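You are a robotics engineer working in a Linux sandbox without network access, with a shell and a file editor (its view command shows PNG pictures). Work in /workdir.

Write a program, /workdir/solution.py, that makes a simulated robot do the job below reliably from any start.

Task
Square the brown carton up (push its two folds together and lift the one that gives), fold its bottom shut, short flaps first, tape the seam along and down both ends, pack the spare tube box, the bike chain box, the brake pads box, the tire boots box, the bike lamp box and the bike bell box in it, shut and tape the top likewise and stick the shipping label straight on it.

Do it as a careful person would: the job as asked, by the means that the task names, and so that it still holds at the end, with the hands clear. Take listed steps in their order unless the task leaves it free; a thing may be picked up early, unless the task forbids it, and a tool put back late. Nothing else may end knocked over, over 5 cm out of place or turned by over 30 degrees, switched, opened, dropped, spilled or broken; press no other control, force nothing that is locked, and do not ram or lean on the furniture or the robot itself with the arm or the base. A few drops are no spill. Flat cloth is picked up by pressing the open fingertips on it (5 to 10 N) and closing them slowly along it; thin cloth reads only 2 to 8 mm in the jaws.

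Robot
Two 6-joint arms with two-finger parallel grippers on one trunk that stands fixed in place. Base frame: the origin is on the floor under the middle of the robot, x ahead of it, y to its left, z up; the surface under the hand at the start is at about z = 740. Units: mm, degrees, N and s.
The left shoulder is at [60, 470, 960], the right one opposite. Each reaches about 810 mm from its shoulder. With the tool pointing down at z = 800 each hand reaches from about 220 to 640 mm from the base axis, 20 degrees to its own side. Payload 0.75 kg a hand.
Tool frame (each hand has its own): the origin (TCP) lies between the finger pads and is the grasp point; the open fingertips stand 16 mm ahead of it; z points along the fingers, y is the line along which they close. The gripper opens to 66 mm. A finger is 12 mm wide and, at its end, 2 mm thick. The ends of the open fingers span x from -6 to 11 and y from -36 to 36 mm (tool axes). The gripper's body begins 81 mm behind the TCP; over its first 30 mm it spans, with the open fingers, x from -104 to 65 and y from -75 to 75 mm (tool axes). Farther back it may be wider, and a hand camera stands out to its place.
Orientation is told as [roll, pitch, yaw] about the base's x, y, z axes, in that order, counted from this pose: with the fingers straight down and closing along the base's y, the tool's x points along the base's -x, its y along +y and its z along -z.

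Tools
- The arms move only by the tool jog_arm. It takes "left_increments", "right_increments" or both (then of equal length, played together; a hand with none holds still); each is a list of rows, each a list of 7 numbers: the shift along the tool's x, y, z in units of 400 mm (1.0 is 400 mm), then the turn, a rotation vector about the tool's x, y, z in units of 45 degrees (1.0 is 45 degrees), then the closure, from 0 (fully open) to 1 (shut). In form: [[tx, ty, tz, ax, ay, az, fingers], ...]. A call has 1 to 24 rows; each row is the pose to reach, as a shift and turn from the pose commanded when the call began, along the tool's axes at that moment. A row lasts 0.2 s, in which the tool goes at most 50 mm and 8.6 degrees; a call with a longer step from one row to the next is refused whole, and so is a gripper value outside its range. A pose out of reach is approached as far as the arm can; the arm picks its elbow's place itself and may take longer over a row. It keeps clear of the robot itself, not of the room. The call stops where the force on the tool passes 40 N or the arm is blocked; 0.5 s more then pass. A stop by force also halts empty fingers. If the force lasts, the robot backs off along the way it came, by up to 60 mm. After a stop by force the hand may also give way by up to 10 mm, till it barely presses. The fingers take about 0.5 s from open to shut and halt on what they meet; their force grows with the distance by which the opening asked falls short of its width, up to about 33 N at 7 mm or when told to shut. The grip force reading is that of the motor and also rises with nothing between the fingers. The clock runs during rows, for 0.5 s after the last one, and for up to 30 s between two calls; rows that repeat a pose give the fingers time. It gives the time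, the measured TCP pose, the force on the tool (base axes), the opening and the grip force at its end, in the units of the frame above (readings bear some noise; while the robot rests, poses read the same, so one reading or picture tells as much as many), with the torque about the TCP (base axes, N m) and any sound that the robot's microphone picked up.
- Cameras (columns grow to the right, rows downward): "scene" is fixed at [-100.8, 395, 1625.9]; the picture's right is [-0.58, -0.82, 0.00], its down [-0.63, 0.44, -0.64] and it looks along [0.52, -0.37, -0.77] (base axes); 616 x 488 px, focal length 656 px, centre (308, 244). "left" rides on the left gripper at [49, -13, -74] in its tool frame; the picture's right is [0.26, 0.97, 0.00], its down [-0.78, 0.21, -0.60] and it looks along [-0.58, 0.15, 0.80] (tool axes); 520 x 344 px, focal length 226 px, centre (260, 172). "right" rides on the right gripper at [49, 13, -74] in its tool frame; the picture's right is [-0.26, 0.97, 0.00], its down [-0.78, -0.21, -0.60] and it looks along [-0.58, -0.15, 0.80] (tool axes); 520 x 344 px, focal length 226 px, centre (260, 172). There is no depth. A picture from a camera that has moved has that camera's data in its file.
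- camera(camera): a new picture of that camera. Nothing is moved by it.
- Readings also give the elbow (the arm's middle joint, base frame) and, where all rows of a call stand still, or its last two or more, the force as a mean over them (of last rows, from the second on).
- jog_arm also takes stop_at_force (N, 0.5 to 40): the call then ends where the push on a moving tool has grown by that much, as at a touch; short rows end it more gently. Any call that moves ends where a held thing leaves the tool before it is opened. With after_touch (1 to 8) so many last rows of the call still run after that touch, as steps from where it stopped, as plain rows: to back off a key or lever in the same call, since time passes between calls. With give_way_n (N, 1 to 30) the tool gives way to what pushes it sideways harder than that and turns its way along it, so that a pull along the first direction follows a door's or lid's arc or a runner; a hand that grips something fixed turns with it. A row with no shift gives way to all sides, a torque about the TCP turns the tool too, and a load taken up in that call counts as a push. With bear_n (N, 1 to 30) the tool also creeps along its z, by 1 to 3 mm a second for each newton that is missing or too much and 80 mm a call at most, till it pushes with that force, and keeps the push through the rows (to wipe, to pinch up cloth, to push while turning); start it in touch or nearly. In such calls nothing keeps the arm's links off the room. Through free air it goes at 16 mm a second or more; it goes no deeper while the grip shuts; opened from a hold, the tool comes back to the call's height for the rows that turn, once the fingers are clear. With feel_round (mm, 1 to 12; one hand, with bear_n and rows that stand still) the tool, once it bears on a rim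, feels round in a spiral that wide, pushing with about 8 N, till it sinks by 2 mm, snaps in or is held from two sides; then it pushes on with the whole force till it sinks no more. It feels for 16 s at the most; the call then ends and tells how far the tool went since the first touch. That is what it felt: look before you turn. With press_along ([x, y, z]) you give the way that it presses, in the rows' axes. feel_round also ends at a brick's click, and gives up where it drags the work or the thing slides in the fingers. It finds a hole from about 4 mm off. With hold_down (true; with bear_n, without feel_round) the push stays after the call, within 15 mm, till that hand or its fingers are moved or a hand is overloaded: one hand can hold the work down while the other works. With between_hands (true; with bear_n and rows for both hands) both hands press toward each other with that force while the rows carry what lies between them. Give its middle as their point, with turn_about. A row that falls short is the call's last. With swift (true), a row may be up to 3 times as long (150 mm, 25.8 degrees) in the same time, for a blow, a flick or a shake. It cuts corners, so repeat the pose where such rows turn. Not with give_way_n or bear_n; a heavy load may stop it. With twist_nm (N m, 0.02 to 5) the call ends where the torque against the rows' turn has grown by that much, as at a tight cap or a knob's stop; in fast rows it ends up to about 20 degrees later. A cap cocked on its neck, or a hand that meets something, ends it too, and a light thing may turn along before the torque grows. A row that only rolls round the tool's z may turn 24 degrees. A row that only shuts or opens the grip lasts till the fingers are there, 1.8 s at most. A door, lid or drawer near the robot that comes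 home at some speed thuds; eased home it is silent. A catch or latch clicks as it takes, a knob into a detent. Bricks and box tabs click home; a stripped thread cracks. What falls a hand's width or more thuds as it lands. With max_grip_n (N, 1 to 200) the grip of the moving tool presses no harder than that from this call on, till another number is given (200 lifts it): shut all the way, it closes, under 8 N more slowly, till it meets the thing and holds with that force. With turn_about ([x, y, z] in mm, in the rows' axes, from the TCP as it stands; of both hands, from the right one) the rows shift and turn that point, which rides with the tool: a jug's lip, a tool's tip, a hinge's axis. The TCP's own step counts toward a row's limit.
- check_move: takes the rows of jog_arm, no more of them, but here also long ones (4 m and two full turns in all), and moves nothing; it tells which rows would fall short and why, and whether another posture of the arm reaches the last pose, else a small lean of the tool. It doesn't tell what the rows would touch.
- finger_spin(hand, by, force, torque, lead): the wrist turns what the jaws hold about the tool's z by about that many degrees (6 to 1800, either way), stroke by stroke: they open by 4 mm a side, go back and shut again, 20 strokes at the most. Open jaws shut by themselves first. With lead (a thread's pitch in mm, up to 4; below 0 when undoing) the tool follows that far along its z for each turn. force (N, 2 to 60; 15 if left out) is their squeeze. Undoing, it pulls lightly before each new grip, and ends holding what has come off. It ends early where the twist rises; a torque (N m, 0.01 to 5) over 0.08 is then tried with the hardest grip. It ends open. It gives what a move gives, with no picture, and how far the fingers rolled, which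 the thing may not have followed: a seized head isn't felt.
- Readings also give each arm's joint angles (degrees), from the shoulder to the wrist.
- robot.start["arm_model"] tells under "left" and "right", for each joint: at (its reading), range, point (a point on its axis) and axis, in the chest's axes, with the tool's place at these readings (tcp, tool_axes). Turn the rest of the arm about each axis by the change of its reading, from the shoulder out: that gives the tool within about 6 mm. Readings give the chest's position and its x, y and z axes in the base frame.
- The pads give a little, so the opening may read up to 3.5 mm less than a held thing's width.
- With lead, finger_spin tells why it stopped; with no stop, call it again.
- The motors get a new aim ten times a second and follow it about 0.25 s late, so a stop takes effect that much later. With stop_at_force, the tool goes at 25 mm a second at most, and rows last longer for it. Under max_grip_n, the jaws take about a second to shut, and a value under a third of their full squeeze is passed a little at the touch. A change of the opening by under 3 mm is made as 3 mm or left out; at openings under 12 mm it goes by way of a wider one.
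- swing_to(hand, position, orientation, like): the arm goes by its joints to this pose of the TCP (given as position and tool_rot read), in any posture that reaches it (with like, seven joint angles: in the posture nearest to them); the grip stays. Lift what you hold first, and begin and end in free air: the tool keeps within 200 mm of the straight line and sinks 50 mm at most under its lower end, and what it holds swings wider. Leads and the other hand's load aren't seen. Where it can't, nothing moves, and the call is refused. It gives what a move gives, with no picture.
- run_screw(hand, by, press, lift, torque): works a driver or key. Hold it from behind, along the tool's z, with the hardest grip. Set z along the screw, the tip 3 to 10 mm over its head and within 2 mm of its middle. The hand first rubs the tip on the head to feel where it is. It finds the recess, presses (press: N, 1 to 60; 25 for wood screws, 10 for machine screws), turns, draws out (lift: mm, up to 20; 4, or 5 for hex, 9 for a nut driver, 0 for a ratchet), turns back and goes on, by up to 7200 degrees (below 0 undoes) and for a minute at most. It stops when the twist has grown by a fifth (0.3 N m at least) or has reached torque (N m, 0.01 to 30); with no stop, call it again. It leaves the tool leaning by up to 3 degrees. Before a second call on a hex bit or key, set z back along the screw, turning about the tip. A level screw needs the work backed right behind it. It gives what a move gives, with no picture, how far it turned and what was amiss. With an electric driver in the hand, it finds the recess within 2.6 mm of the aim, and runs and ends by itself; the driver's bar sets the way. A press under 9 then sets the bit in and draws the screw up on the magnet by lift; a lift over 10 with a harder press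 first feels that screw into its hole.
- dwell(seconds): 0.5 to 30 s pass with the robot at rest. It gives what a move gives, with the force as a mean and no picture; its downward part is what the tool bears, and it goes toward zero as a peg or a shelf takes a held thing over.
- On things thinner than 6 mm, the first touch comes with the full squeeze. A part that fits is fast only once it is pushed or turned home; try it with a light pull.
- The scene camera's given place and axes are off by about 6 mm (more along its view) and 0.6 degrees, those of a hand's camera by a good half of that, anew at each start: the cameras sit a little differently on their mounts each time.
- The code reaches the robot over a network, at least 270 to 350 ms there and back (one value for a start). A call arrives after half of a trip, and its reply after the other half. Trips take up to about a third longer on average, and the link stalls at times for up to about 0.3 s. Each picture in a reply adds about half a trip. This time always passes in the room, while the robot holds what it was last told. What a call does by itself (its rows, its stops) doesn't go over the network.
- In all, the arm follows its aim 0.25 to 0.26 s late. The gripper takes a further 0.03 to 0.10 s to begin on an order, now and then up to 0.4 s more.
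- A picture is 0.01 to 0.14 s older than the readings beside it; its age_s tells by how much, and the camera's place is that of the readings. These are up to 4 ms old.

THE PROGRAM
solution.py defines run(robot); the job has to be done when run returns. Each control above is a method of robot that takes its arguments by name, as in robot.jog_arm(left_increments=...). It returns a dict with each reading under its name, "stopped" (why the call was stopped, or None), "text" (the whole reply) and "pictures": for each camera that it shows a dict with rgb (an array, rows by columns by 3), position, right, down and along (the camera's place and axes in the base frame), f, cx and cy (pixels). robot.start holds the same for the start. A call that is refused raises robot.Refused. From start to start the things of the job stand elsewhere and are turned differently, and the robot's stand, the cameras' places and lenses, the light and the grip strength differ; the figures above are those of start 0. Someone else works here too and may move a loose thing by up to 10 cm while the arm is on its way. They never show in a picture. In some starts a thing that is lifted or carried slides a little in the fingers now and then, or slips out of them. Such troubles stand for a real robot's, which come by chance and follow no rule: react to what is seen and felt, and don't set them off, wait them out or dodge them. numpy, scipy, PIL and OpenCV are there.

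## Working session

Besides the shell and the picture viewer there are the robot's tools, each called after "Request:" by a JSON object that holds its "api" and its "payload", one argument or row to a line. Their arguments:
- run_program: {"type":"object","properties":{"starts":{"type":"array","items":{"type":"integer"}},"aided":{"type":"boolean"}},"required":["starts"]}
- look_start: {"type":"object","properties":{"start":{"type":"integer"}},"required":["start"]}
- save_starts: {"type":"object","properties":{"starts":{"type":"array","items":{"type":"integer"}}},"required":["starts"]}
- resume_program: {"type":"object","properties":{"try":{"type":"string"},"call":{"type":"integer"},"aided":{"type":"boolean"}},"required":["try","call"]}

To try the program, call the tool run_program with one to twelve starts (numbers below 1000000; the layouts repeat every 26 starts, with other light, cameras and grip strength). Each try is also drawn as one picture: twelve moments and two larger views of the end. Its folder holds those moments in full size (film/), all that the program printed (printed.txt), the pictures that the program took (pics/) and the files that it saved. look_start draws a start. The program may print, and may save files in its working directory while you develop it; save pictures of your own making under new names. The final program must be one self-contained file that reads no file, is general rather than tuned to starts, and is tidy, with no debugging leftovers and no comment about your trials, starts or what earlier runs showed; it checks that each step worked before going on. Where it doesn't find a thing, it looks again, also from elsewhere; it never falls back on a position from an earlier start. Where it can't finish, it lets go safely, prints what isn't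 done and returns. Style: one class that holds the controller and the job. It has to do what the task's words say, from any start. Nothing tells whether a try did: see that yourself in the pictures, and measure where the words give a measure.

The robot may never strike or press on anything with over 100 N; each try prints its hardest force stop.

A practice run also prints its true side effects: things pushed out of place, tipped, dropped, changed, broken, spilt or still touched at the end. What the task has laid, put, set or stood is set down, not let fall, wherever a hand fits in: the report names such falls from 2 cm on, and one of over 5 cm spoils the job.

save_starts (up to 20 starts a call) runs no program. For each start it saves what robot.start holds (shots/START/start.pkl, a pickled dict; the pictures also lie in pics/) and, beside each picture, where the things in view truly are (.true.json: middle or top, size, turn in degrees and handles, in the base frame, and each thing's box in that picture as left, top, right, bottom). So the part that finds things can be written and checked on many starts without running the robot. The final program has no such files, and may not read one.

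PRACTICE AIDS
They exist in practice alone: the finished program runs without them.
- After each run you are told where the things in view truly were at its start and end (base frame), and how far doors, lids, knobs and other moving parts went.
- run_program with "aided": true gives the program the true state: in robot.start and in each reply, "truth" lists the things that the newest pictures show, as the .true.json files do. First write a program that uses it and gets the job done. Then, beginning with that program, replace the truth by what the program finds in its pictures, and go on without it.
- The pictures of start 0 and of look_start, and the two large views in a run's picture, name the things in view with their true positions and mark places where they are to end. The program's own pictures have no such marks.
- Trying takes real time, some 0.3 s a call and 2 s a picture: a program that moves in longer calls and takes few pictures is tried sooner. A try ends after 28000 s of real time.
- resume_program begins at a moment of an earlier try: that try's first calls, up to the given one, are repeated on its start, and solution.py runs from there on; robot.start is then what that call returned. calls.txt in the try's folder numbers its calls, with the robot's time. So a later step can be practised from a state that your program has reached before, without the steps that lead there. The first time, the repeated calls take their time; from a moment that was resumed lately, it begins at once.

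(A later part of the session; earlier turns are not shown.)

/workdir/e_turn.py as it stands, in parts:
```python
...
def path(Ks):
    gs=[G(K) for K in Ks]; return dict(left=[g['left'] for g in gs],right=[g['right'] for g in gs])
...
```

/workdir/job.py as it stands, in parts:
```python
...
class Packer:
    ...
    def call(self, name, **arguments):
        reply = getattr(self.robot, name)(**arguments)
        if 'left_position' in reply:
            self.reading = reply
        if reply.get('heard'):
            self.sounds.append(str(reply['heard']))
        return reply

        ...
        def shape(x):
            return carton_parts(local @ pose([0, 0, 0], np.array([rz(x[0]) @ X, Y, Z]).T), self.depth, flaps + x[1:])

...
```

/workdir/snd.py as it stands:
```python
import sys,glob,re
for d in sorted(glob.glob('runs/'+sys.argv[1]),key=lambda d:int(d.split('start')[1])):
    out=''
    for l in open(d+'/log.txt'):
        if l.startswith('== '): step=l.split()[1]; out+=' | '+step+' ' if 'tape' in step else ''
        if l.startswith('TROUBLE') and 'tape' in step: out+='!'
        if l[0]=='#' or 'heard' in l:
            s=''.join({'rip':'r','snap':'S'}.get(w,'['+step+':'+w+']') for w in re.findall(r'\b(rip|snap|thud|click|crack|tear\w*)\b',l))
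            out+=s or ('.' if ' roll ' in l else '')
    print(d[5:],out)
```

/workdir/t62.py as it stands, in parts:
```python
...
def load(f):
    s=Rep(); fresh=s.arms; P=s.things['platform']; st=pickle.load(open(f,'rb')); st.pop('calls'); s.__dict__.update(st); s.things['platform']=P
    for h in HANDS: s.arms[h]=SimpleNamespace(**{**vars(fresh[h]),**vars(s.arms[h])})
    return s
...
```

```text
truly, at the start (base frame, mm): brown carton middle [417.0, 49.0, 742.0], turned -70.0 degrees; spare tube box middle [465.0, 436.0, 760.0], turned -13.0 degrees; brown carton inside top [375.0, 34.0, 823.0], turned -70.0 degrees; bike chain box middle [546.0, 258.0, 752.0], turned 16.0 degrees; brake pads box middle [527.0, 350.0, 751.0], turned -10.0 degrees; tire boots box middle [399.0, 292.0, 751.0], turned 30.0 degrees; bike lamp box middle [286.0, 362.0, 757.0], turned -62.0 degrees; bike bell box middle [309.0, 246.0, 759.0], turned -78.0 degrees; shipping label middle [515.0, -530.0, 815.0], turned -79.0 degrees; brown carton front bottom flap middle [331.0, 18.0, 742.0], turned to 0.0 degrees (shut 90.0, open 0.0); brown carton back bottom flap middle [385.0, -132.0, 751.0], turned to 0.0 degrees (shut 90.0, open 0.0); brown carton left bottom flap middle [323.0, 52.0, 748.0], turned to 0.0 degrees (shut 90.0, open 0.0); brown carton left top flap middle [488.0, 111.0, 748.0], turned to 0.0 degrees (shut 90.0, open 0.0); brown carton left wall middle [406.0, 82.0, 748.0], turned to 2.0 degrees (shut 90.0, open 0.0); brown carton back wall middle [471.0, -102.0, 751.0], turned to 178.0 degrees (shut 90.0, open 0.0); brown carton front top flap middle [503.0, 80.0, 742.0], turned to 0.0 degrees (shut 90.0, open 0.0)
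truly, at the end (base frame, mm): brown carton middle [328.0, -191.0, 792.0], turned 142.0 degrees; shipping label middle [356.0, -158.0, 845.0], turned 52.0 degrees; brown carton front top flap middle [353.0, -159.0, 843.0], turned to 90.3 degrees (shut 90.0, open 0.0); brown carton left top flap middle [435.0, -173.0, 839.0], turned to 90.0 degrees (shut 90.0, open 0.0); brown carton left wall middle [468.0, -197.0, 792.0], turned to 87.6 degrees (shut 90.0, open 0.0); brown carton right top flap middle [317.0, -76.0, 839.0], turned to 90.4 degrees (shut 90.0, open 0.0); brown carton back top flap middle [399.0, -90.0, 843.0], turned to 90.1 degrees (shut 90.0, open 0.0); red tape gun middle [497.0, -335.0, 769.0], turned -1.0 degrees; label feeder middle [540.0, -525.0, 777.0], turned -79.0 degrees
truly, parts that move: brown carton front bottom flap turns from 90 (shut) to 0 (open) degrees: 0 at the start, -1.3 to 90.7 on the way, 90.2 at the end; brown carton back bottom flap turns from 90 (shut) to 0 (open) degrees: 0 at the start, -4.5 to 90.7 on the way, 90 at the end; brown carton left bottom flap turns from 90 (shut) to 0 (open) degrees: 0 at the start, 0 to 161.2 on the way, 89.7 at the end; brown carton left top flap turns from 90 (shut) to 0 (open) degrees: 0 at the start, 0 to 146 on the way, 90 at the end; brown carton left wall turns from 90 (shut) to 0 (open) degrees: 2 at the start, 2 to 135 on the way, 87.6 at the end; brown carton back wall turns from 90 (shut) to 0 (open) degrees: 178 at the start, 45 to 178 on the way, 92.4 at the end; brown carton front top flap turns from 90 (shut) to 0 (open) degrees: 0 at the start, -78 to 90.3 on the way, 90.3 at the end; brown carton right wall turns from 90 (shut) to 0 (open) degrees: 2 at the start, 2 to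 135 on the way, 87.6 at the end
The carton is packed, taped and labelled.

start 169: the program ran to its end; ended at 2816 s after 1056 calls; force stops 0; side effects: none; picture: runs/089_start169/film.png
truly, at the start (base frame, mm): brown carton middle [481.0, 69.0, 742.0], turned -98.0 degrees; spare tube box middle [532.0, 344.0, 760.0], turned 10.0 degrees; brown carton inside top [437.0, 75.0, 823.0], turned -98.0 degrees; bike chain box middle [541.0, 245.0, 752.0], turned -6.0 degrees; brake pads box middle [416.0, 334.0, 751.0], turned 9.0 degrees; tire boots box middle [430.0, 253.0, 751.0], turned -6.0 degrees; bike lamp box middle [306.0, 333.0, 757.0], turned -85.0 degrees; bike bell box middle [318.0, 226.0, 759.0], turned -106.0 degrees; shipping label middle [428.0, -542.0, 815.0], turned -89.0 degrees; brown carton back bottom flap middle [369.0, -77.0, 751.0], turned to 0.0 degrees (shut 90.0, open 0.0); brown carton left bottom flap middle [399.0, 116.0, 748.0], turned to 0.0 degrees (shut 90.0, open 0.0); brown carton front bottom flap middle [391.0, 81.0, 742.0], turned to 0.0 degrees (shut 90.0, open 0.0); brown carton back wall middle [460.0, -89.0, 751.0], turned to 178.0 degrees (shut 90.0, open 0.0); brown carton left wall middle [486.0, 104.0, 748.0], turned to 2.0 degrees (shut 90.0, open 0.0); brown carton left top flap middle [572.0, 92.0, 748.0], turned to 0.0 degrees (shut 90.0, open 0.0); brown carton back top flap middle [551.0, -101.0, 751.0], turned to 0.0 degrees (shut 90.0, open 0.0)
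truly, at the end (base frame, mm): brown carton middle [315.0, -46.0, 792.0], turned 91.0 degrees; shipping label middle [358.0, -43.0, 845.0], turned 1.0 degrees; brown carton left top flap middle [397.0, -118.0, 839.0], turned to 90.0 degrees (shut 90.0, open 0.0); brown carton left wall middle [399.0, -158.0, 792.0], turned to 87.9 degrees (shut 90.0, open 0.0); red tape gun middle [478.0, -362.0, 769.0], turned -10.0 degrees; label feeder middle [454.0, -541.0, 777.0], turned -89.0 degrees; brown carton front top flap middle [356.0, -45.0, 843.0], turned to 90.2 degrees (shut 90.0, open 0.0); brown carton right top flap middle [397.0, 35.0, 839.0], turned to 90.0 degrees (shut 90.0, open 0.0); brown carton right wall middle [395.0, 75.0, 792.0], turned to 87.9 degrees (shut 90.0, open 0.0)
truly, parts that move: brown carton back bottom flap turns from 90 (shut) to 0 (open) degrees: 0 at the start, -2.8 to 90.6 on the way, 90 at the end; brown carton left bottom flap turns from 90 (shut) to 0 (open) degrees: 0 at the start, 0 to 162.1 on the way, 89.7 at the end; brown carton front bottom flap turns from 90 (shut) to 0 (open) degrees: 0 at the start, 0 to 90.6 on the way, 90 at the end; brown carton back wall turns from 90 (shut) to 0 (open) degrees: 178 at the start, 45 to 178 on the way, 92.1 at the end; brown carton left wall turns from 90 (shut) to 0 (open) degrees: 2 at the start, 2 to 135 on the way, 87.9 at the end; brown carton left top flap turns from 90 (shut) to 0 (open) degrees: 0 at the start, 0 to 146.1 on the way, 90 at the end; brown carton back top flap turns from 90 (shut) to 0 (open) degrees: 0 at the start, -78.3 to 90.3 on the way, 90.1 at the end; brown carton front top flap turns from 90 (shut) to 0 (open) degrees: 0 at the start, -76.6 to 90.3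 on the way, 90.2 at the end
Trouble in the step "pack the bike bell box": a move was cut short (stopped in row 8 (left hand): the held thing left the tool; the commanded pose is now the measured one)
Trouble in the step "tape the top": the tape gun does not sit well in the fingers
The carton is packed, taped and labelled.

start 171: the program ran to its end; ended at 2762 s after 1031 calls; force stops 0; side effects: none; picture: runs/089_start171/film.png
truly, at the start (base frame, mm): brown carton middle [371.0, 68.0, 742.0], turned -76.0 degrees; spare tube box middle [549.0, 388.0, 760.0], turned -27.0 degrees; brown carton inside top [328.0, 57.0, 823.0], turned -76.0 degrees; bike chain box middle [563.0, 269.0, 752.0], turned -4.0 degrees; brake pads box middle [399.0, 332.0, 751.0], turned 28.0 degrees; tire boots box middle [424.0, 248.0, 751.0], turned -8.0 degrees; bike lamp box middle [307.0, 321.0, 757.0], turned -94.0 degrees; bike bell box middle [310.0, 237.0, 759.0], turned -97.0 degrees; shipping label middle [388.0, -530.0, 815.0], turned -103.0 degrees; brown carton left top flap middle [447.0, 124.0, 748.0], turned to 0.0 degrees (shut 90.0, open 0.0); brown carton back bottom flap middle [322.0, -110.0, 751.0], turned to 0.0 degrees (shut 90.0, open 0.0); brown carton front bottom flap middle [282.0, 45.0, 742.0], turned to 0.0 degrees (shut 90.0, open 0.0); brown carton left bottom flap middle [277.0, 80.0, 748.0], turned to 0.0 degrees (shut 90.0, open 0.0); brown carton left wall middle [362.0, 102.0, 748.0], turned to 2.0 degrees (shut 90.0, open 0.0); brown carton back wall middle [410.0, -87.0, 751.0], turned to 178.0 degrees (shut 90.0, open 0.0); brown carton front top flap middle [459.0, 91.0, 742.0], turned to 0.0 degrees (shut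 90.0, open 0.0)
truly, at the end (base frame, mm): brown carton middle [325.0, -76.0, 792.0], turned 112.0 degrees; shipping label middle [363.0, -57.0, 845.0], turned 21.0 degrees; label feeder middle [413.0, -536.0, 777.0], turned -103.0 degrees; brown carton left top flap middle [428.0, -114.0, 839.0], turned to 90.0 degrees (shut 90.0, open 0.0); red tape gun middle [488.0, -350.0, 769.0], turned 4.0 degrees; brown carton left wall middle [444.0, -151.0, 792.0], turned to 88.1 degrees (shut 90.0, open 0.0); brown carton front top flap middle [363.0, -60.0, 843.0], turned to 90.3 degrees (shut 90.0, open 0.0); brown carton right wall middle [357.0, 66.0, 792.0], turned to 88.1 degrees (shut 90.0, open 0.0); brown carton right top flap middle [373.0, 28.0, 839.0], turned to 90.1 degrees (shut 90.0, open 0.0)
truly, parts that move: brown carton left top flap turns from 90 (shut) to 0 (open) degrees: 0 at the start, 0 to 146 on the way, 90 at the end; brown carton back bottom flap turns from 90 (shut) to 0 (open) degrees: 0 at the start, -1.8 to 90.6 on the way, 90.2 at the end; brown carton front bottom flap turns from 90 (shut) to 0 (open) degrees: 0 at the start, -1.5 to 90.6 on the way, 90.2 at the end; brown carton left bottom flap turns from 90 (shut) to 0 (open) degrees: 0 at the start, 0 to 160.7 on the way, 90 at the end; brown carton left wall turns from 90 (shut) to 0 (open) degrees: 2 at the start, 2 to 131.1 on the way, 88.1 at the end; brown carton back wall turns from 90 (shut) to 0 (open) degrees: 178 at the start, 48.9 to 178 on the way, 91.9 at the end; brown carton front top flap turns from 90 (shut) to 0 (open) degrees: 0 at the start, -76.7 to 90.3 on the way, 90.3 at the end; brown carton back top flap turns from 90 (shut) to 0 (open) degrees: 0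 at the start, -78.7 to 90.3 on the way, 90.1 at the end
Trouble in the step "stand it bottom up": the carton is not between the hands
Trouble in the step "lay the label on": the carton has been moved
Trouble in the step "lay the label on": the carton has been moved
The carton is packed, taped and labelled.

start 174: the program ran to its end; ended at 2630 s after 982 calls; force stops 0; side effects: none; picture: runs/089_start174/film.png
truly, at the start (base frame, mm): brown carton middle [464.0, 85.0, 742.0], turned -88.0 degrees; spare tube box middle [621.0, 405.0, 760.0], turned -41.0 degrees; brown carton inside top [419.0, 83.0, 823.0], turned -88.0 degrees; bike chain box middle [609.0, 297.0, 752.0], turned -18.0 degrees; brake pads box middle [483.0, 448.0, 751.0], turned 13.0 degrees; tire boots box middle [449.0, 306.0, 751.0], turned -17.0 degrees; bike lamp box middle [365.0, 378.0, 757.0], turned -98.0 degrees; bike bell box middle [352.0, 299.0, 759.0], turned -84.0 degrees; shipping label middle [472.0, -487.0, 815.0], turned -123.0 degrees; brown carton back bottom flap middle [379.0, -79.0, 751.0], turned to 0.0 degrees (shut 90.0, open 0.0); brown carton back wall middle [471.0, -75.0, 751.0], turned to 178.0 degrees (shut 90.0, open 0.0); brown carton front bottom flap middle [373.0, 81.0, 742.0], turned to 0.0 degrees (shut 90.0, open 0.0); brown carton left bottom flap middle [375.0, 116.0, 748.0], turned to 0.0 degrees (shut 90.0, open 0.0); brown carton left wall middle [462.0, 120.0, 748.0], turned to 2.0 degrees (shut 90.0, open 0.0); brown carton back top flap middle [562.0, -71.0, 751.0], turned to 0.0 degrees (shut 90.0, open 0.0); brown carton left top flap middle [550.0, 123.0, 748.0], turned to 0.0 degrees (shut 90.0, open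 0.0)
truly, at the end (base frame, mm): brown carton middle [326.0, -179.0, 792.0], turned 141.0 degrees; shipping label middle [352.0, -144.0, 845.0], turned 50.0 degrees; brown carton front top flap middle [352.0, -148.0, 843.0], turned to 90.3 degrees (shut 90.0, open 0.0); brown carton left top flap middle [435.0, -163.0, 839.0], turned to 90.0 degrees (shut 90.0, open 0.0); label feeder middle [493.0, -501.0, 777.0], turned -123.0 degrees; brown carton left wall middle [467.0, -188.0, 792.0], turned to 88.4 degrees (shut 90.0, open 0.0); brown carton back top flap middle [401.0, -81.0, 843.0], turned to 90.2 degrees (shut 90.0, open 0.0); brown carton right top flap middle [318.0, -65.0, 839.0], turned to 90.2 degrees (shut 90.0, open 0.0); red tape gun middle [536.0, -330.0, 769.0], turned 1.0 degrees
truly, parts that move: brown carton back bottom flap turns from 90 (shut) to 0 (open) degrees: 0 at the start, -3.2 to 90.6 on the way, 90.3 at the end; brown carton back wall turns from 90 (shut) to 0 (open) degrees: 178 at the start, 45 to 178 on the way, 91.6 at the end; brown carton front bottom flap turns from 90 (shut) to 0 (open) degrees: 0 at the start, 0 to 90.6 on the way, 90 at the end; brown carton left bottom flap turns from 90 (shut) to 0 (open) degrees: 0 at the start, 0 to 159.1 on the way, 89.7 at the end; brown carton left wall turns from 90 (shut) to 0 (open) degrees: 2 at the start, 2 to 135 on the way, 88.4 at the end; brown carton back top flap turns from 90 (shut) to 0 (open) degrees: 0 at the start, -78.7 to 90.3 on the way, 90.2 at the end; brown carton left top flap turns from 90 (shut) to 0 (open) degrees: 0 at the start, 0 to 146 on the way, 90 at the end; brown carton front top flap turns from 90 (shut) to 0 (open) degrees: 0 at the start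, -77.4 to 90.3 on the way, 90.3 at the end
The carton is packed, taped and labelled.

start 178: the program ran to its end; ended at 2944 s after 1094 calls; force stops 0; side effects: none; picture: runs/089_start178/film.png
truly, at the start (base frame, mm): spare tube box middle [535.0, 345.0, 760.0], turned -4.0 degrees; brown carton inside top [360.0, 35.0, 823.0], turned -90.0 degrees; bike chain box middle [525.0, 240.0, 752.0], turned 3.0 degrees; brake pads box middle [410.0, 350.0, 751.0], turned 5.0 degrees; tire boots box middle [405.0, 245.0, 751.0], turned -6.0 degrees; bike lamp box middle [305.0, 345.0, 757.0], turned -86.0 degrees; bike bell box middle [305.0, 240.0, 759.0], turned -95.0 degrees; shipping label middle [490.0, -500.0, 815.0], turned -90.0 degrees; brown carton front bottom flap middle [314.0, 35.0, 742.0], turned to 0.0 degrees (shut 90.0, open 0.0); brown carton left bottom flap middle [318.0, 70.0, 748.0], turned to 0.0 degrees (shut 90.0, open 0.0); brown carton back bottom flap middle [314.0, -125.0, 751.0], turned to 0.0 degrees (shut 90.0, open 0.0); brown carton left wall middle [405.0, 70.0, 748.0], turned to 2.0 degrees (shut 90.0, open 0.0); brown carton back wall middle [405.0, -125.0, 751.0], turned to 178.0 degrees (shut 90.0, open 0.0); brown carton right bottom flap middle [318.0, -160.0, 745.0], turned to -0.0 degrees (shut 90.0, open 0.0); brown carton right wall middle [405.0, -160.0, 745.0], turned to 2.0 degrees (shut 90.0, open 0.0); brown carton left top flap middle [492.0, 70.0, 748.0], turned to 0.0 degrees (shut 90.0, open 0.0)
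truly, at the end (base frame, mm): brown carton middle [326.0, -51.0, 792.0], turned 92.0 degrees; shipping label middle [368.0, -47.0, 845.0], turned 1.0 degrees; red tape gun middle [447.0, -350.0, 769.0], turned 9.0 degrees; brown carton left top flap middle [409.0, -122.0, 839.0], turned to 90.0 degrees (shut 90.0, open 0.0); brown carton left wall middle [412.0, -163.0, 792.0], turned to 88.0 degrees (shut 90.0, open 0.0); label feeder middle [516.0, -500.0, 777.0], turned -90.0 degrees; brown carton front top flap middle [366.0, -50.0, 843.0], turned to 90.3 degrees (shut 90.0, open 0.0); brown carton right wall middle [403.0, 71.0, 792.0], turned to 88.0 degrees (shut 90.0, open 0.0); brown carton right top flap middle [406.0, 30.0, 839.0], turned to 90.1 degrees (shut 90.0, open 0.0)
truly, parts that move: brown carton front bottom flap turns from 90 (shut) to 0 (open) degrees: 0 at the start, -1.6 to 90.6 on the way, 90 at the end; brown carton left bottom flap turns from 90 (shut) to 0 (open) degrees: 0 at the start, 0 to 164.5 on the way, 89.7 at the end; brown carton back bottom flap turns from 90 (shut) to 0 (open) degrees: 0 at the start, -1.9 to 90.6 on the way, 90.3 at the end; brown carton left wall turns from 90 (shut) to 0 (open) degrees: 2 at the start, 2 to 135 on the way, 88 at the end; brown carton back wall turns from 90 (shut) to 0 (open) degrees: 178 at the start, 45 to 178 on the way, 92 at the end; brown carton right bottom flap turns from 90 (shut) to 0 (open) degrees: -0 at the start, -0 to 161.6 on the way, 90 at the end; brown carton right wall turns from 90 (shut) to 0 (open) degrees: 2 at the start, 2 to 135 on the way, 88 at the end; brown carton left top flap turns from 90 (shut) to 0 (open) degrees: 0 at the start, 0 to 146 on the way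, 90 at the end
The carton is packed, taped and labelled.
```

```bash
cd /workdir && cp solution.py solution_089.py && rm -rf src_089 && cp -r src src_089 && ls runs/089_start163 runs/089_start163/film | head -40; python3 snd.py '089_*' | cut -c1-600 | head -60
```

```text
runs/089_start163:
calls.txt
film
film.png
pics
printed.txt
solution.py

runs/089_start163/film:
00_0s.png
01_548s.png
02_1329s.png
03_1679s.png
04_2117s.png
05_2425s.png
06_2635s.png
07_2946s.png
08_3220s.png
09_3412s.png
10_3524s.png
11_3647s.pngTraceback (most recent call last):
  File "/workdir/snd.py", line 4, in <module>
    for l in open(d+'/log.txt'):
             ~~~~^^^^^^^^^^^^^^
FileNotFoundError: [Errno 2] No such file or directory: 'runs/089_start156/log.txt'
```

View /workdir/runs/089_start163/film.png

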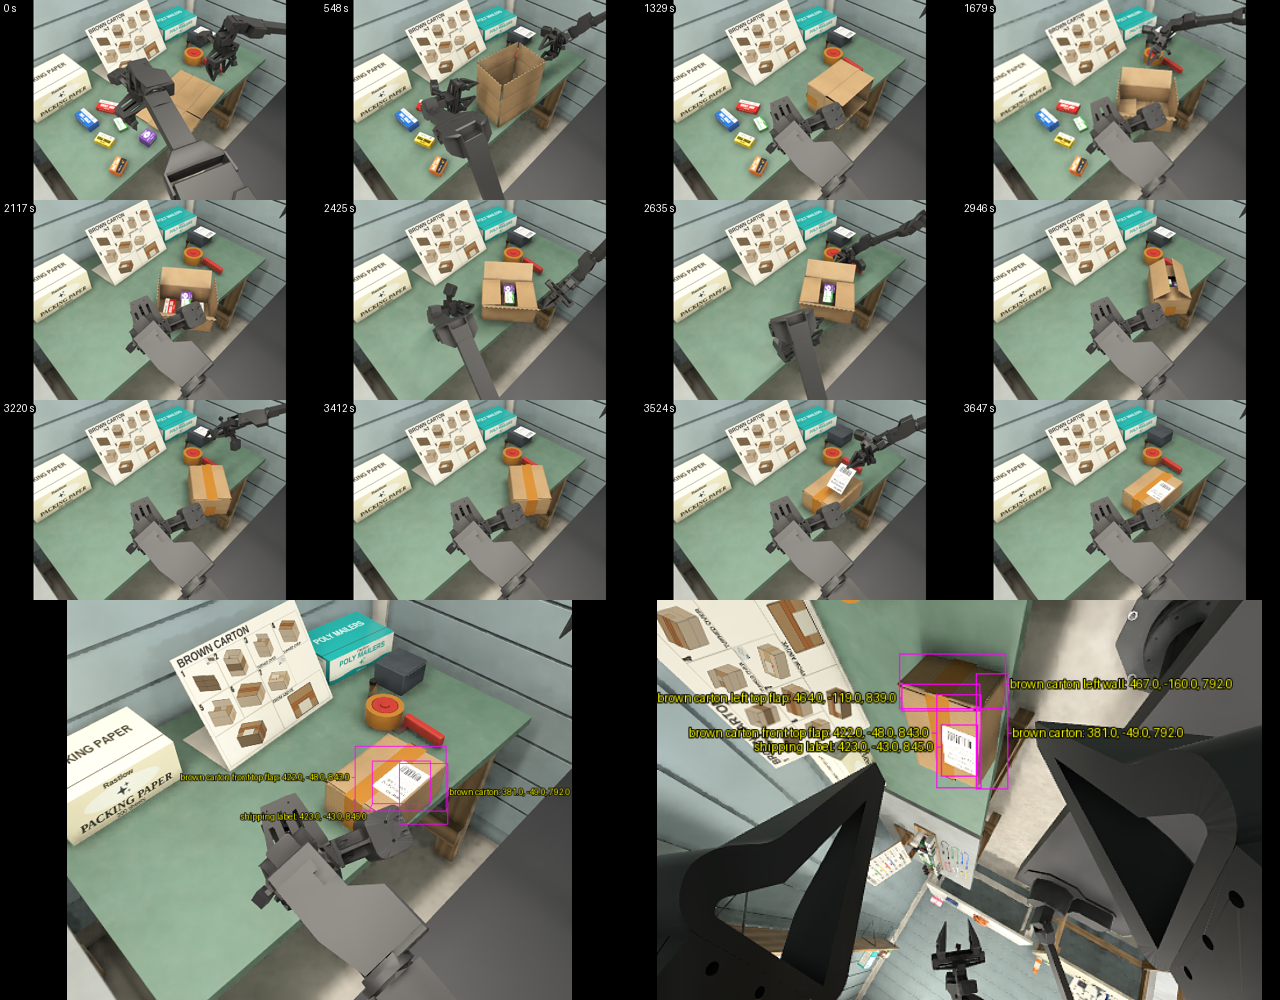

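```bash
cd /workdir && ls runs/089_start163/pics | wc -l; ls runs/089_start163/pics | tail -30 | tr '\n' ' '; head -5 runs/089_start163/calls.txt | cut -c1-250; grep -c . runs/089_start163/calls.txt; grep -n -i -E 'rip|snap' runs/089_start163/calls.txt | cut -c1-200 | head; cat mont.py | head -30
```

```text
450
901_right.json 901_right.png 902_scene.json 902_scene.png 908_scene.json 908_scene.png 922_left.json 922_left.png 923_right.json 923_right.png 924_scene.json 924_scene.png 933_scene.json 933_scene.png 949_left.json 949_left.png 950_right.json 950_right.png 951_scene.json 951_scene.png 960_scene.json 960_scene.png 976_left.json 976_left.png 977_right.json 977_right.png 978_scene.json 978_scene.png 985_scene.json 985_scene.png 1 5.5 s jog_arm
2 6.8 s jog_arm
3 12.5 s jog_arm
4 18.1 s jog_arm
5 18.4 s camera
1325
import sys,cv2,glob,numpy as np
out=sys.argv[1]; cols=int(sys.argv[2]); sc=float(sys.argv[3]); fs=sys.argv[4:]
ims=[]
for f in fs:
    im=cv2.imread(f)
    if 'left' in f or 'right' in f: im=im[::-1,::-1].copy()
    im=cv2.resize(im,None,fx=sc,fy=sc,interpolation=cv2.INTER_CUBIC if sc>1 else cv2.INTER_AREA)
    cv2.putText(im,f.split('/')[-1][:-4],(3,14),0,0.5,(0,255,255),1); ims.append(im)
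H=max(i.shape[0] for i in ims);W=max(i.shape[1] for i in ims)
ims=[cv2.copyMakeBorder(i,0,H-i.shape[0],0,W-i.shape[1],0) for i in ims]
while len(ims)%cols: ims.append(np.zeros_like(ims[0]))
cv2.imwrite(out,np.vstack([np.hstack(ims[i:i+cols]) for i in range(0,len(ims),cols)]))
```

```bash
cd /workdir && cat src/p3_job.py | head -520
```

```text
    # ----------------------------------------------------------------------------------------- handling the carton

    def set_carton(self, carton, flaps=None):
        """Notes the carton's pose and the angles of its upper flaps."""
        self.carton, self.flaps = carton, self.flaps if flaps is None else np.array(flaps, float)
        flaps = [flap_block(carton, out, angle) for out, angle in zip(SIDES, self.flaps)]
        load = [block(self.inside() @ T, [0, 0, 0], BOXES[name]) for name, T in self.packed.items()]
        self.things.update(zip(CARTON, (wall_blocks(carton, self.depth), flaps[:2], flaps[2:], load)))

    def set_flaps(self, axis, angle):
        self.set_carton(self.carton, np.where(np.dot(SIDES, axis), angle, self.flaps))

    def pair(self, axis):
        """The angles of the two upper flaps that face along this axis."""
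        return self.flaps[np.dot(SIDES, axis) != 0]

    def inside(self):
        """The carton's frame that the boxes' places are given in."""
        return facing(self.carton, X - Y)

    def sides(self, axis):
        """Which of the carton's two sides along this axis each hand takes."""
        left = axis if (self.carton[:3, :3] @ axis)[1] > 0 else -axis
        return {'left': left, 'right': -left}

    def approach(self, planner, closure):
        """Brings both hands up to the carton by planner()'s plans; anew, if it has been moved meanwhile."""
        certain = False
        for _ in range(5):
            plans, was = planner(), self.flat if self.carton is None else self.carton
            self.set_grip(closure)
            self.both(plans)
            if certain or self.carton_stays():
                return plans
            certain = alike(was, self.find_carton(), 6, 3)
        raise RuntimeError('the carton does not stay in its place')

    def plan_carry(self, frames, axis, depth, along=0, slant=0):
        """To take the carton through these frames by two opposite walls, that deep under the rim.

        along shifts both hands the same way from the walls' middles, slant shifts them opposite ways.
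        """
        plans, carton = {}, [b for name in CARTON for b in self.things[name]]
        for hand, out in self.sides(axis).items():
            ways, aside = {}, along * (out @ axis) + slant
            for swing, flip in itertools.product(range(-180, 180, 15), (1, -1)):
                stops = [(frames[0], 30), *((frame, 0) for frame in frames), (frames[-1], 30)]
                grip = on_wall(frames[0], out, depth, swing, flip, 0, aside, 0)
                if grip[2, 2] < 0.1 and distance(place(grip, hand_shape(hand, 0, 25)), carton) > 1:
                    ways[swing, flip] = [on_wall(T, out, depth, swing, flip, off, aside, self.skew) for T, off in stops]
            plans[hand] = self.plan(hand, ways, self.world(*CARTON))
            plans[hand].frames, plans[hand].out = frames, unit(out * [HALF_W, HALF_L, 0] + slant * cross(Z, out))
        return plans

    def carry(self, planner, force):
        """Squeezes the carton between the fingertips and takes it through the frames that planner() has chosen."""
        plans = self.approach(planner, 1)
        first, *_, last = plans['left'].frames

        def squeeze(part, frame, newtons, **pace):
            outward = {hand: frame[:3, :3] @ plan.out for hand, plan in plans.items()}
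            self.go({hand: plan.path[part] for hand, plan in plans.items()}, rate=4,
                    push={hand: -newtons * outward[hand] for hand in HANDS}, **pace)
            if sum(self.lag(hand) @ outward[hand] for hand in HANDS) > 20:
                raise RuntimeError('the carton is not between the hands')

        squeeze(1, first, 0, speed=6)
        squeeze(1, first, force, rows=3)
        self.doubt = last
        squeeze(slice(2, -2), last, force, speed=12)
        squeeze(-2, last, force, speed=10, hold=2)
        self.set_carton(last)
        self.doubt = first
        squeeze(-2, last, 0, rows=3)
        squeeze(-1, last, 0, speed=10)
        if self.find_carton()[:3, 2] @ last[:3, 2] < 0.5:
            raise RuntimeError('the carton has not turned with the hands')

    def easy_carry(self, options):
        """The plans for the first of these sets of plan_carry's arguments that is easy, or else for the best one."""
        best, most = None, -20
        for option in options:
            with contextlib.suppress(RuntimeError):
                plans = self.plan_carry(*option)
                score = min(plan.score for plan in plans.values())
                best, most = (plans, score) if score > most + 1 else (best, most)
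            if most > 5:
                break
        if best is None:
            raise RuntimeError('the hands find no grip on the carton')
        return best

    def plan_slide(self, goal):
        """The longest part of the way to the goal that one easy grip can do."""
        goal, options = facing(goal, self.carton[:3, 0]), []
        grips = ((40, 0), (15, 0), (15, 25), (15, -25))
        for (depth, slant), part, along, axis in itertools.product(grips, (1, 0.7, 0.45), (0, 30, -30, 55, -55), (X, Y)):
            frames = [blend(self.carton, goal, u) for u in np.linspace(0, part, 6)]
            if abs(along) + abs(slant) < 56 and abs((frames[3][:3, :3] @ axis)[1]) > 0.45:
                options.append((frames, axis, depth, along, slant))
        return self.easy_carry(options)

    def fitness(self, carton, planner):
        """How well the carton would stand there: clear of other things and of the edge, and with easy plans."""
        was = self.carton
        self.set_carton(carton)
        try:
            footing = carton[0, 3] - self.edge - max(np.abs(carton[0, :2]) * [70, 85])
            hull = skin([b for name in CARTON for b in self.things[name]])
            score = min(footing, distance(hull, self.world(*CARTON, 'table', 'drop')))
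            return min([score] + [plan.score for plan in planner().values()]) if score > 0 else score
        except RuntimeError:
            return -20
        finally:
            self.set_carton(was)

    def slide_for(self, planner, ys, yaws):
        """Slides the standing carton to a place that suits planner()'s plans; the first y and yaw are preferred."""
        goal, best = self.carton, self.fitness(self.carton, planner) + 6
        for i, j, k in sorted(np.ndindex(len(ys), len(yaws), 4), key=sum):
            if best > 14:
                break
            x = max(400, self.edge + max(np.abs(cos_sin(yaws[j])) * [100, 118])) + (0, -12, -24, 20)[k]
            spot = pose([x, ys[i], self.carton[2, 3]], rz(yaws[j]))
            goal, best = max((goal, best), (spot, self.fitness(spot, planner)), key=lambda option: option[1])
        for _ in range(7):
            if alike(self.carton, goal, 5, 2) or self.fitness(self.carton, planner) > min(8, best - 3):
                return
            self.carry(lambda: self.plan_slide(goal), 8 if self.packed else 4)
        raise RuntimeError('the carton does not slide to its place')

    def plan_tip(self, y, depth):
        """To lift the carton by its ends, at its centre of mass, tip it forward by a quarter turn and set it down."""
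        now = self.carton
        middle = place(now, -depth * Z)
        corners = shell((-HALF_W, HALF_W), (-HALF_L, HALF_L), (-self.depth, self.rise()), 300)
        about = now[:3, :3] @ self.sides(Y)['left']
        turned = [turn(now, rot(about * angle), middle) for angle in np.linspace(0, 90, 10)]
        sunk, options = [TABLE - place(frame, corners)[:, 2].min() for frame in turned], []
        for ahead, aside in itertools.product((0, 20, -15), (0, 30, -30)):
            over = np.array([self.station + ahead, y + aside, middle[2]]) - middle
            frames = [now] + [shift(frame, over * i / 9 + Z * (max(sunk) + 12)) for i, frame in enumerate(turned)]
            options.append((frames + [shift(turned[-1], over + Z * sunk[-1])], Y, depth))
        return self.easy_carry(options)

    def stand_up(self):
        """Tips the lying carton so that its bottom is up."""
        if self.carton[2, 2] < 0.5:
            self.carry(lambda: self.plan_tip(-36, WALL / 2), 10)

    def turn_over(self):
        """Tips the carton twice more, onto its taped bottom."""
        planner = functools.partial(self.plan_tip, -13, 62)
        if self.carton[2, 2] > 0.5:
            self.slide_for(planner, (-13, -35, 10), (0,))
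        while self.carton[2, 2] > -0.5:
            self.carry(planner, 10)
        self.depth, self.skew = WALL + 4, -self.skew
        self.set_carton(self.carton @ pose(-WALL * Z, ry(180)), np.zeros(4))

    def plan_splay(self):
        plans = {}

        def pinch(out, angle, reach, side, flip):
            return flap_frame(self.carton, out, angle) @ pose([reach, 0, 0], rz(side) @ axes(-X, flip * Y))

        for hand, out in self.sides(X).items():
            now = self.pair(X)[int(out[0] < 0)]
            marks = [(now, 125), *((angle, 70) for angle in np.linspace(now, -80, 8)), (-48, 70), (-48, 115)]
            ways = {way: [pinch(out, *mark, *way) for mark in marks]
                    for way in itertools.product(range(-45, 46, 15), (1, -1))}
            plans[hand] = self.plan(hand, ways, self.world('long flaps'), 40)
        return plans

    def splay(self):
        """Pinches the long flaps by their edges and bends them out till they stay so, to give the hand room."""
        plans = self.approach(self.plan_splay, 0.4)
        self.go({hand: plan.path[1] for hand, plan in plans.items()}, 8)
        self.go(grip={hand: 1 for hand in HANDS}, hold=4)
        for i in range(2, 9):
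            self.go({hand: plan.path[i] for hand, plan in plans.items()}, 6, 3)
        self.wait(30)
        self.go({hand: plan.path[-2] for hand, plan in plans.items()}, 6, 3)
        self.go(grip={hand: 0.4 for hand in HANDS}, hold=3)
        self.go({hand: plan.path[-1] for hand, plan in plans.items()}, 8)
        self.set_flaps(X, SPLAYED)
        self.find_carton()
        if max(self.pair(X)) > -25:
            raise RuntimeError('the long flaps do not stay open')

    def rise(self):
        """How far the upper flaps stand over the rim."""
        return 3 if min(self.flaps) > 75 else FLAP * cos_sin(np.abs(self.flaps).min())[0]

    def plan_drag(self):
        """To drag the flat carton to where the fingers have most room beside its folds."""
        blocks = self.world('table', 'flat', 'drop', 'back', 'wall')
        fingers = np.vstack([place(T, hand_shape(hand, 0, 0)) for _, *shape in ((0, 2, 0, 0, (29, 26), 8), *SQUARING[1:8:2])
                             for hand, T in on_folds(np.eye(4), *shape).items()])
        fingers, sheet = fingers[fingers[:, 2] < 90], shell((-131, 131), (-275, 115), (0, 12), 26)

        def room(flat):
            return min(distance(place(flat, fingers), blocks), 18)

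        def merit(goal):
            way = min(distance(place(frame, sheet), blocks) for frame in between(self.flat, goal, 4))
            return room(goal) + 2 * min(way, 5) - abs(yaw_of(goal)) / 3 - norm(goal[:2, 3] - [self.station, 35]) / 20

        goal = max((pose([self.station + x, y, TABLE], rz(yaw)) for x in range(-15, 46, 15) for y in range(-20, 81, 8)
                    for yaw in range(-15, 16, 5)), key=merit)
        frames, plans = [self.flat, *between(self.flat, goal, 4)], {}
        for hand, y in (('left', 60), ('right', -110)):
            ways = {}
            for yaw, tilt, flip in itertools.product(range(-60, 61, 20), (10, 45), (1, -1)):
                on = touching(np.array([0, y, 10]), Z, chisel(rz(yaw) @ Y * -SIDE[hand], tilt, flip))
                ways[yaw, tilt, flip] = [shift(frames[0] @ on, 40 * Z), *(f @ on for f in frames), shift(goal @ on, 40 * Z)]
            plans[hand] = self.plan(hand, ways, self.world('flat'))
            plans[hand].goal = goal
            plans[hand].needed = room(self.flat) < min(5, room(goal) - 6) or not alike(self.flat, goal, 30, 12)
        return plans

    def make_room(self):
        """Drags the flat carton under the fingertips till its folds lie free and square to the robot."""
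        for _ in range(4):
            if not self.plan_drag()['left'].needed:
                return
            plans = self.approach(self.plan_drag, 1)
            self.go({hand: plan.path[1] for hand, plan in plans.items()}, 6)
            self.go(push={hand: -7 * Z for hand in HANDS}, rows=3)
            self.go({hand: plan.path[2:-1] for hand, plan in plans.items()}, 6, 2,
                    push={hand: 3 * unit(plan.path[-1][:3, 3] - plan.path[0][:3, 3]) - 7 * Z for hand, plan in plans.items()})
            self.go({hand: shift(self.aim(hand), self.lag(hand) * [1.5, 1.5, 0]) for hand in HANDS}, 3)
            self.go(push={hand: np.zeros(3) for hand in HANDS}, rows=3)
            self.go({hand: plan.path[-1] for hand, plan in plans.items()}, 10)
            self.set_flat(plans['left'].goal)
            self.find_carton()

    def push_folds(self):
        """Pushes the folds together, lifts the right one, and bends the walls past square till they stay square."""
        opened = max(2, self.opened)
        tilts = [np.interp(opened, (45, 60, 75, 85), both) for both in ((29, 29, 34, 45), (26, 33, 42, 48))]

        def planner():
            near, last = on_folds(self.flat, opened, 0, 0, tilts, 8), on_folds(self.flat, 90, 0, 70, (47, 55))
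            return {hand: self.plan(hand, {0: [shift(near[hand], 70 * Z), near[hand], last[hand]]}, [], least=-10)
                    for hand in HANDS}

        def squeeze(goal, line, force, **pace):
            self.go(goal, push={'left': -force * line, 'right': force * line}, **pace)
            if (self.lag('left') - self.lag('right')) @ line > 14:
                raise RuntimeError('a finger has slipped off its fold')

        def move(force, *shape):
            goal = on_folds(flat, *shape)
            squeeze(goal, unit(place(goal['left'], TIP) - place(goal['right'], TIP)), force, speed=8, rate=3)

        self.approach(planner, 1)
        flat, along, near = self.flat, self.flat[:3, 1], on_folds(self.flat, opened, 0, 0, tilts, 8)
        self.opened = opened
        self.go({hand: shift(near[hand], 20 * Z) for hand in HANDS}, 15)
        self.go(near, 6)
        self.go(on_folds(flat, opened, 0, 0, tilts), 3)
        if opened < 5:
            for force in (8, 13, min(17, self.firmest('left', -along))):
                squeeze(on_folds(flat, 2), along, force, rows=3)
                self.go(on_folds(flat, 5), rows=3)
            self.go(on_folds(flat, 14), 4)
        for stage in SQUARING:
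            if stage[1] > opened:
                move(*stage)
        self.wait(30)
        for angle, rocked, tilt in ((125, 28, 55), (110, 13, 55), (100, 4, 51), (90, 1, 47), (84, 1, 47)):
            move(0, angle, rocked, 70, (tilt, 55))
        self.set_flat(shift(flat, -70 * along), 90)
        self.go({'left': [shift(self.aim('left'), 12 * along), shift(self.aim('left'), 30 * along + 100 * Z)],
                 'right': [shift(self.aim('right'), 15 * Z), shift(self.aim('right'), -40 * along + 40 * Z)]}, 12)

    def square_up(self):
        if self.opened < 78:
            if not self.opened:
                self.make_room()
            self.push_folds()
            self.find_carton()
        if self.opened < 78:
            raise RuntimeError('the carton does not stay square')
        del self.things['flat']
        self.skew = self.opened - 90
        self.set_carton(self.flat @ pose([-WALL / 2, -80 * cos_sin(self.opened)[0], HALF_W], axes(-X, Z)))

    def fold_marks(self, axis):
        """Stage by stage: the flap's angle, the inner finger's distance from the hinge, the hand's tilt, gap and stand-off."""
        short = axis is Y
        first, last = min(*self.pair(axis), 30), (148 if self.packed else 162) if short else 90
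        marks = [(angle, 70 + min(angle, 0) / 5, np.interp(angle, [-50, 0, 45], [82, 68, 44]), 64, off)
                 for angle, off in ((first, 45), (first, 4), *((a, 0) for a in (-30, -10, 10, 20, 32, 45) if a > first))]
        for angle in (*range(45, last - 4, 15), last):
            reach = np.interp(angle, [60, 120], [68, 38])
            marks.append((angle, reach, np.interp(angle, [45, 90, 130, 160], [43, 30, 12, -8]) if short else 45, 0, 0))
        return marks

    def plan_fold(self, axis):
        """Till the first flaps brace the walls, the fingers must not slide on them: they touch squarely, rubber first."""
        plans, limp = {}, axis is Y and not self.packed
        for hand, out in self.sides(axis).items():
            inward, ways = -self.carton[:3, :3] @ out, {}
            for side, flip in itertools.product(range(-32, 33, 8), (1, -1)):
                ways[side, flip] = []
                for angle, reach, tilt, gap, off in self.fold_marks(axis):
                    flap, R = flap_frame(self.carton, out, angle), chisel(inward, tilt, flip) @ ry(side)
                    if limp and gap:
                        flap = shift(flap, self.carton[:3, :3] @ truing(out, self.skew))
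                        R = chisel(inward, tilt + (45 - angle) / 5, flip) @ ry(min(side, -4))
                    T = touching(place(flap, [reach, 0, 1.5]), flap[:3, 2], R, off)
                    ways[side, flip].append(T @ pose([0, -flip * gap / 2, 0]))
            plans[hand] = self.plan(hand, ways, self.world('walls', 'load', 'short flaps', *(['long flaps'] if out[0] else [])))
        return plans

    def fold(self, axis):
        """Folds a pair of flaps in and holds them; the short ones go far in, so that they stay under the long ones.

        While the creases are stiff the hands are open: their lower fingers keep the carton between them.
        """
        short, planner = axis is Y, functools.partial(self.plan_fold, axis)

        def bear(i, more=0):
            angle, reach, *_ = marks[i]
            force = more + (1000 if short else 1550) * np.interp(angle, [-30, 10, 30, 60], [0.1, 0.25, 0.25, 0.2]) / reach
            inward = {hand: -flap_frame(self.carton, out, angle)[:3, 2] for hand, out in self.sides(axis).items()}
            self.go({hand: plan.path[i] for hand, plan in plans.items()}, 6, push={hand: force * inward[hand] for hand in HANDS})
            return max(self.lag(hand) @ inward[hand] for hand in HANDS) < 10

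        if self.packed:
            self.slide_for(planner, (0, -25, 25), (-40, -25, 0) if short else (-52, -58, -48))
        else:
            self.slide_for(planner, *(((-25, 0, -50), (0, -15, 15)) if short else ((-115, -90, -60, -25), (47, 52, 57, 62))))
        plans, marks = self.approach(planner, 0), self.fold_marks(axis)
        self.go({hand: plan.path[1] for hand, plan in plans.items()}, 10)
        for i in range(2, len(marks)):
            if marks[i][3] < marks[i - 1][3]:
                if not any(bear(i - 1, more) for more in (0, 2, 4, 6)):
                    raise RuntimeError('a flap does not give')
                self.go(grip={hand: 1 for hand in HANDS})
            bear(i)
        self.wait(30)
        self.set_flaps(axis, TUCKED if short else FOLDED)
        self.go({hand: [T for T, mark in zip(plan.path, marks) if not mark[3]][-2::-1] for hand, plan in plans.items()}, 8,
                push={hand: np.zeros(3) for hand in HANDS})
        self.go({hand: self.aim(hand) @ pose([0, 0, -70]) for hand in HANDS}, 15)
        self.find_carton()
        if min(self.pair(axis)) < (78 if short else 38):
            raise RuntimeError('a flap does not stay folded')

    def shut(self):
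        """Folds the short flaps in, then the long ones over them."""
        self.find_carton()
        if min(self.pair(Y)) < 78:
            if max(self.pair(X)) > 14:
                self.slide_for(self.plan_splay, (0, 25, -25), (-50, 50))
                self.splay()
            self.fold(Y)
        self.fold(X)

    # ------------------------------------------------------------------------------------------------- packing

    def set_box(self, name, box):
        self.boxes[name], self.things[name] = box, [block(box, [0, 0, 0], BOXES[name])]

    def plan_box(self, name, goal, over):
        """The grip that suits both the box where it lies and its goal: the plans for taking it and setting it down.

        A box that is hard to reach is taken askew; it turns into line as the fingers shut.
        """
        length, width, _ = BOXES[name]
        blocks, options = self.world(name, 'table', 'drop'), []
        for skews, lean, along in itertools.product(([0], [-12, 12]), (0, 8, 14, 20, 26, 35, 45), (0, 0.1, 0.2, -0.2)):
            if any(skews) and max([0] + [option[0] for option in options]) > 4:
                break
            grip = box_grip(name, lean, along * length)
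            grips = {(end, skew): moved(self.boxes[name], [0, 0, end]) @ turn(grip, rz(skew), grip[:3, 3])
                     for end in (0, 180) for skew in skews}
            with contextlib.suppress(RuntimeError):
                take = self.plan('left', {key: [shift(T, 90 * Z + 25 * T[:3, 0]), T] for key, T in grips.items()}, blocks, 66, 12)
                put = self.plan('left', {0: [shift(goal @ grip, over * Z), goal @ grip]}, blocks, width + 8, 12)
                worse, better = sorted((put.score, take.score))
                options.append((worse + min(0, better - 5) - abs(along) * length / 4 - max(skews) / 4, take, put))
        if not options:
            raise RuntimeError(f'there is no way to move the {name}')
        return max(options, key=lambda option: option[0])

    def hover(self, name, goal, over):
        """Brings the open hand close over the box, looking at it on the way. Gives the plans for moving it."""
        see, looks = functools.partial(self.see_box, name), 0
        for _ in range(6):
            was, (_, take, put) = self.boxes[name], self.plan_box(name, goal, over)
            self.set_grip(0, 'left')
            self.travel('left', take.q)
            self.find(name, see, 'left', [self.shoot('left')])
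            looks = looks + 1 if alike(was, self.boxes[name], 8, 5) else 0
            if looks:
                take.path = [self.boxes[name] @ inv(was) @ T for T in take.path]
                self.travel('left', take.q)
                self.go({'left': shift(take.path[1], 35 * Z)}, 20)
                if looks > 1 or self.box_stays(name):
                    return take, put
                self.go({'left': take.path[0]}, 20)
        raise RuntimeError(f'the {name} does not stay in its place')

    def move_box(self, name, goal, over):
        """Takes a box and sets it down at the goal, from that far above; in trouble, it puts the box back."""
        arm, width, (take, put) = self.arms['left'], BOXES[name][1], self.hover(name, goal, over)

        def check():
            if abs(self.gap('left') + 1 - width) > 5:
                raise RuntimeError(f'the {name} is not in the fingers')

        def set_down(plan):
            if self.gap('left') > 10:
                self.go({'left': shift(plan.path[1], 25 * Z)}, 12)
                self.go({'left': plan.path[1]}, 4, hold=1)
            arm.cargo = arm.load = None
            self.go(grip={'left': 1 - (width + 8) / 66}, hold=4, max_grip_n=200)
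            self.go({'left': shift(self.aim('left'), 30 * Z)}, 6)

        self.go({'left': take.path[1]}, 6, hold=1)
        self.go(grip={'left': 1}, hold=7, max_grip_n=12)
        held = inv(self.where('left')) @ self.boxes[name]
        try:
            check()
            arm.cargo, arm.load = place(held, shell(*np.outer(BOXES[name], [-0.5, 0.5]), 20)), (0.12, held[:3, 3])
            del self.things[name]
            self.go({'left': shift(take.path[1], 90 * Z)}, 12)
            check()
            self.travel('left', put.q)
            self.confirm_carton('right')
            check()
            set_down(put)
        except RuntimeError:
            self.wait(2)
            lost_at_goal = self.gap('left') < 10 and norm((self.aim('left') - put.path[1])[:2, 3]) < 30
            if self.gap('left') > 10 and not alike(self.aim('left'), take.path[1], 100, 10):
                self.travel('left', take.q)
            set_down(take)
            if not lost_at_goal:
                self.set_box(name, self.boxes[name])
                raise
        self.go({'left': shift(put.path[1], 60 * Z)}, 20)
        arrived = self.share_of(BOX_PAINTS[name], self.shoot('left'), box_parts(name, goal)) > 0.04
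        self.go({'left': put.path[0]}, 20)
        if not arrived:
            raise RuntimeError(f'the {name} is not where it was set down')

    def ease_of_box(self, name, start, goal, over):
        """The score of moving a box from start to goal."""
        was, self.boxes[name] = self.boxes[name], start
        try:
            return self.plan_box(name, goal, over)[0]
        except RuntimeError:
            return -20
        finally:
            self.boxes[name] = was

    def bring_nearer(self, name):
        """Sets a box down where a grip that suits its place in the carton can take it."""
        blocks, shape = self.world(name, 'table', 'drop'), shell(*np.outer(BOXES[name], [-0.5, 0.5]), 20)
        spots = [pose([x, y, TABLE + BOXES[name][2] / 2], rz(yaw)) for x in self.station + np.arange(-30, 150, 30)
                 for y in range(170, 500, 30) for yaw in (0, -30)]
        best, most = None, -19
        for spot in sorted(spots, key=lambda T: abs(T[0, 3] - 450) / 20 - min(distance(place(T, shape), blocks), 45))[:25]:
            if most < 4 and self.ease_of_box(name, spot, *self.berth(name)) > 4:
                score = self.ease_of_box(name, self.boxes[name], spot, 90)
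                best, most = (spot, score) if score > most + 1 else (best, most)
        if best is not None:
            self.move_box(name, best, 90)
            self.set_box(name, best)

    def berth(self, name):
        """Where a box is let go in the carton, and from how far above it comes; at the ends the hand has to lean."""
        (x, y, floor), (_, width, height) = STOWAGE[name], BOXES[name]
        tilt = 25 * np.sign(y)
        c, s = cos_sin(abs(tilt))
        return self.inside() @ pose([x, y, floor + 1.5 + height / 2 * c + width / 2 * s], rx(tilt)), 85 - floor

    def stow(self, name):
        if self.ease_of_box(name, self.boxes[name], *self.berth(name)) < 2:
            self.bring_nearer(name)
        self.move_box(name, *self.berth(name))
        self.packed[name] = pose(STOWAGE[name] + BOXES[name][2] / 2 * Z)
        self.set_carton(self.carton)
        self.check_box(name)

    def open_up(self):
        """Turns the carton so that the left hand reaches into it, and spreads its long flaps."""
        def planner():
            plans = self.plan_splay()
            splayed = [flap_block(self.carton, out, SPLAYED * abs(out[0])) for out in (X, -X, Y, -Y)] + self.things['walls']
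            for name, box in self.boxes.items():
                ways = {end: [moved(box, [0, 0, end]) @ box_grip(name, 8, 0)] for end in (0, 180)}
                plans[name, 'put'] = self.plan('left', {0: [self.berth(name)[0] @ box_grip(name, 8, 0)]}, [])
                if distance(box[None, :3, 3], splayed) < 150 and box[0, 3] < 540:
                    plans[name, 'take'] = self.plan('left', ways, splayed, 66)
            return plans

        self.slide_for(planner, (0, 25, -25, 50), (-50, -45, -55))
        self.splay()

    # -------------------------------------------------------------------------------------------------- taping

    def plan_gun(self, gun):
        """The right arm's postures high over, just over and on the handle of a gun that lies there."""
        blocks, best = self.world('gun', 'table', 'drop'), SimpleNamespace(score=-2, postures=None)

        def room(q):
            return min(distance(place(forward('right', q), hand_shape('right', 56, 0)), blocks), self.leeway('right', q, 56))

        for lean, skew in itertools.product((40, 33, 26), sorted(range(-15, 16, 3), key=abs)):
            cost = abs(skew) / 3 + 0.6 * (40 - lean)
            for q in inverse('right', gun @ gun_grip(lean, GRIP_X, GRIP_Z, skew)):
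                if min(1.5 * room(q), 16) - cost > best.score:
                    postures = [nudged('right', q, by * Z - back * gun[:3, 0]) for by, back in ((170, 10), (60, 15))] + [q]
                    least = min(map(room, postures))
```

```bash
cd /workdir && mkdir -p v && cat > endv.py <<'EOF'
# crops of the carton in the last pictures of each try
import sys,glob,json,cv2,numpy as np,re,os
run=sys.argv[1]; mids=eval(sys.argv[2]); out=sys.argv[3]
rows=[]
for st,(x,y) in mids.items():
    d=f'runs/{run}_start{st}/pics'
    fs=sorted(glob.glob(d+'/*.png'),key=lambda f:int(os.path.basename(f).split('_')[0]))
    row=[]
    for cam,n in (('left',2),('right',2),('scene',1)):
        got=0
        for f in fs[::-1]:
            if cam not in os.path.basename(f): continue
            j=json.load(open(f[:-4]+'.json'))
            p=np.array([x,y,820.])-j['position']; z=p@j['along']
            if z<50: continue
            u=j['cx']+j['f']*(p@j['right'])/z; v=j['cy']+j['f']*(p@j['down'])/z; r=j['f']*150/z
            im=cv2.imread(f)
            if not(0<u<im.shape[1] and 0<v<im.shape[0]): continue
            s=150/r; M=np.array([[s,0,150-s*u],[0,s,150-s*v]])
            c=cv2.warpAffine(im,M,(300,300),flags=cv2.INTER_CUBIC)
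            if j['down'][2]>0: c=c[::-1,::-1].copy()
            cv2.putText(c,f'{st} '+os.path.basename(f)[:-4],(3,14),0,0.5,(0,255,255),1); row.append(c); got+=1
            if got==n: break
        row+= [np.zeros((300,300,3),np.uint8)]*(n-got)
    rows.append(np.hstack(row))
cv2.imwrite(out,np.vstack(rows))
EOF
cat runs/089_start163/pics/985_scene.json | head -c 500; echo
python3 endv.py 089 "{156:(400,-44),157:(398,-121),158:(397,-47),163:(462,-45)}" v/a.png 2>&1 | tail -3
python3 endv.py 089 "{161:(403,-48),165:(398,-43),166:(370,-107),167:(376,-125)}" v/b.png 2>&1 | tail -3
python3 endv.py 089 "{169:(397,-42),171:(400,-43),174:(376,-114),178:(407,-46)}" v/c.png 2>&1 | tail -3
```

```text
{"position": [50.8, 592.1, 1574.8], "right": [-0.7045, -0.7097, 0.0], "down": [-0.527, 0.5231, -0.6698], "along": [0.4754, -0.4718, -0.7425], "f": 566.6, "cx": 308.0, "cy": 244.0, "age_s": 0.111}
```

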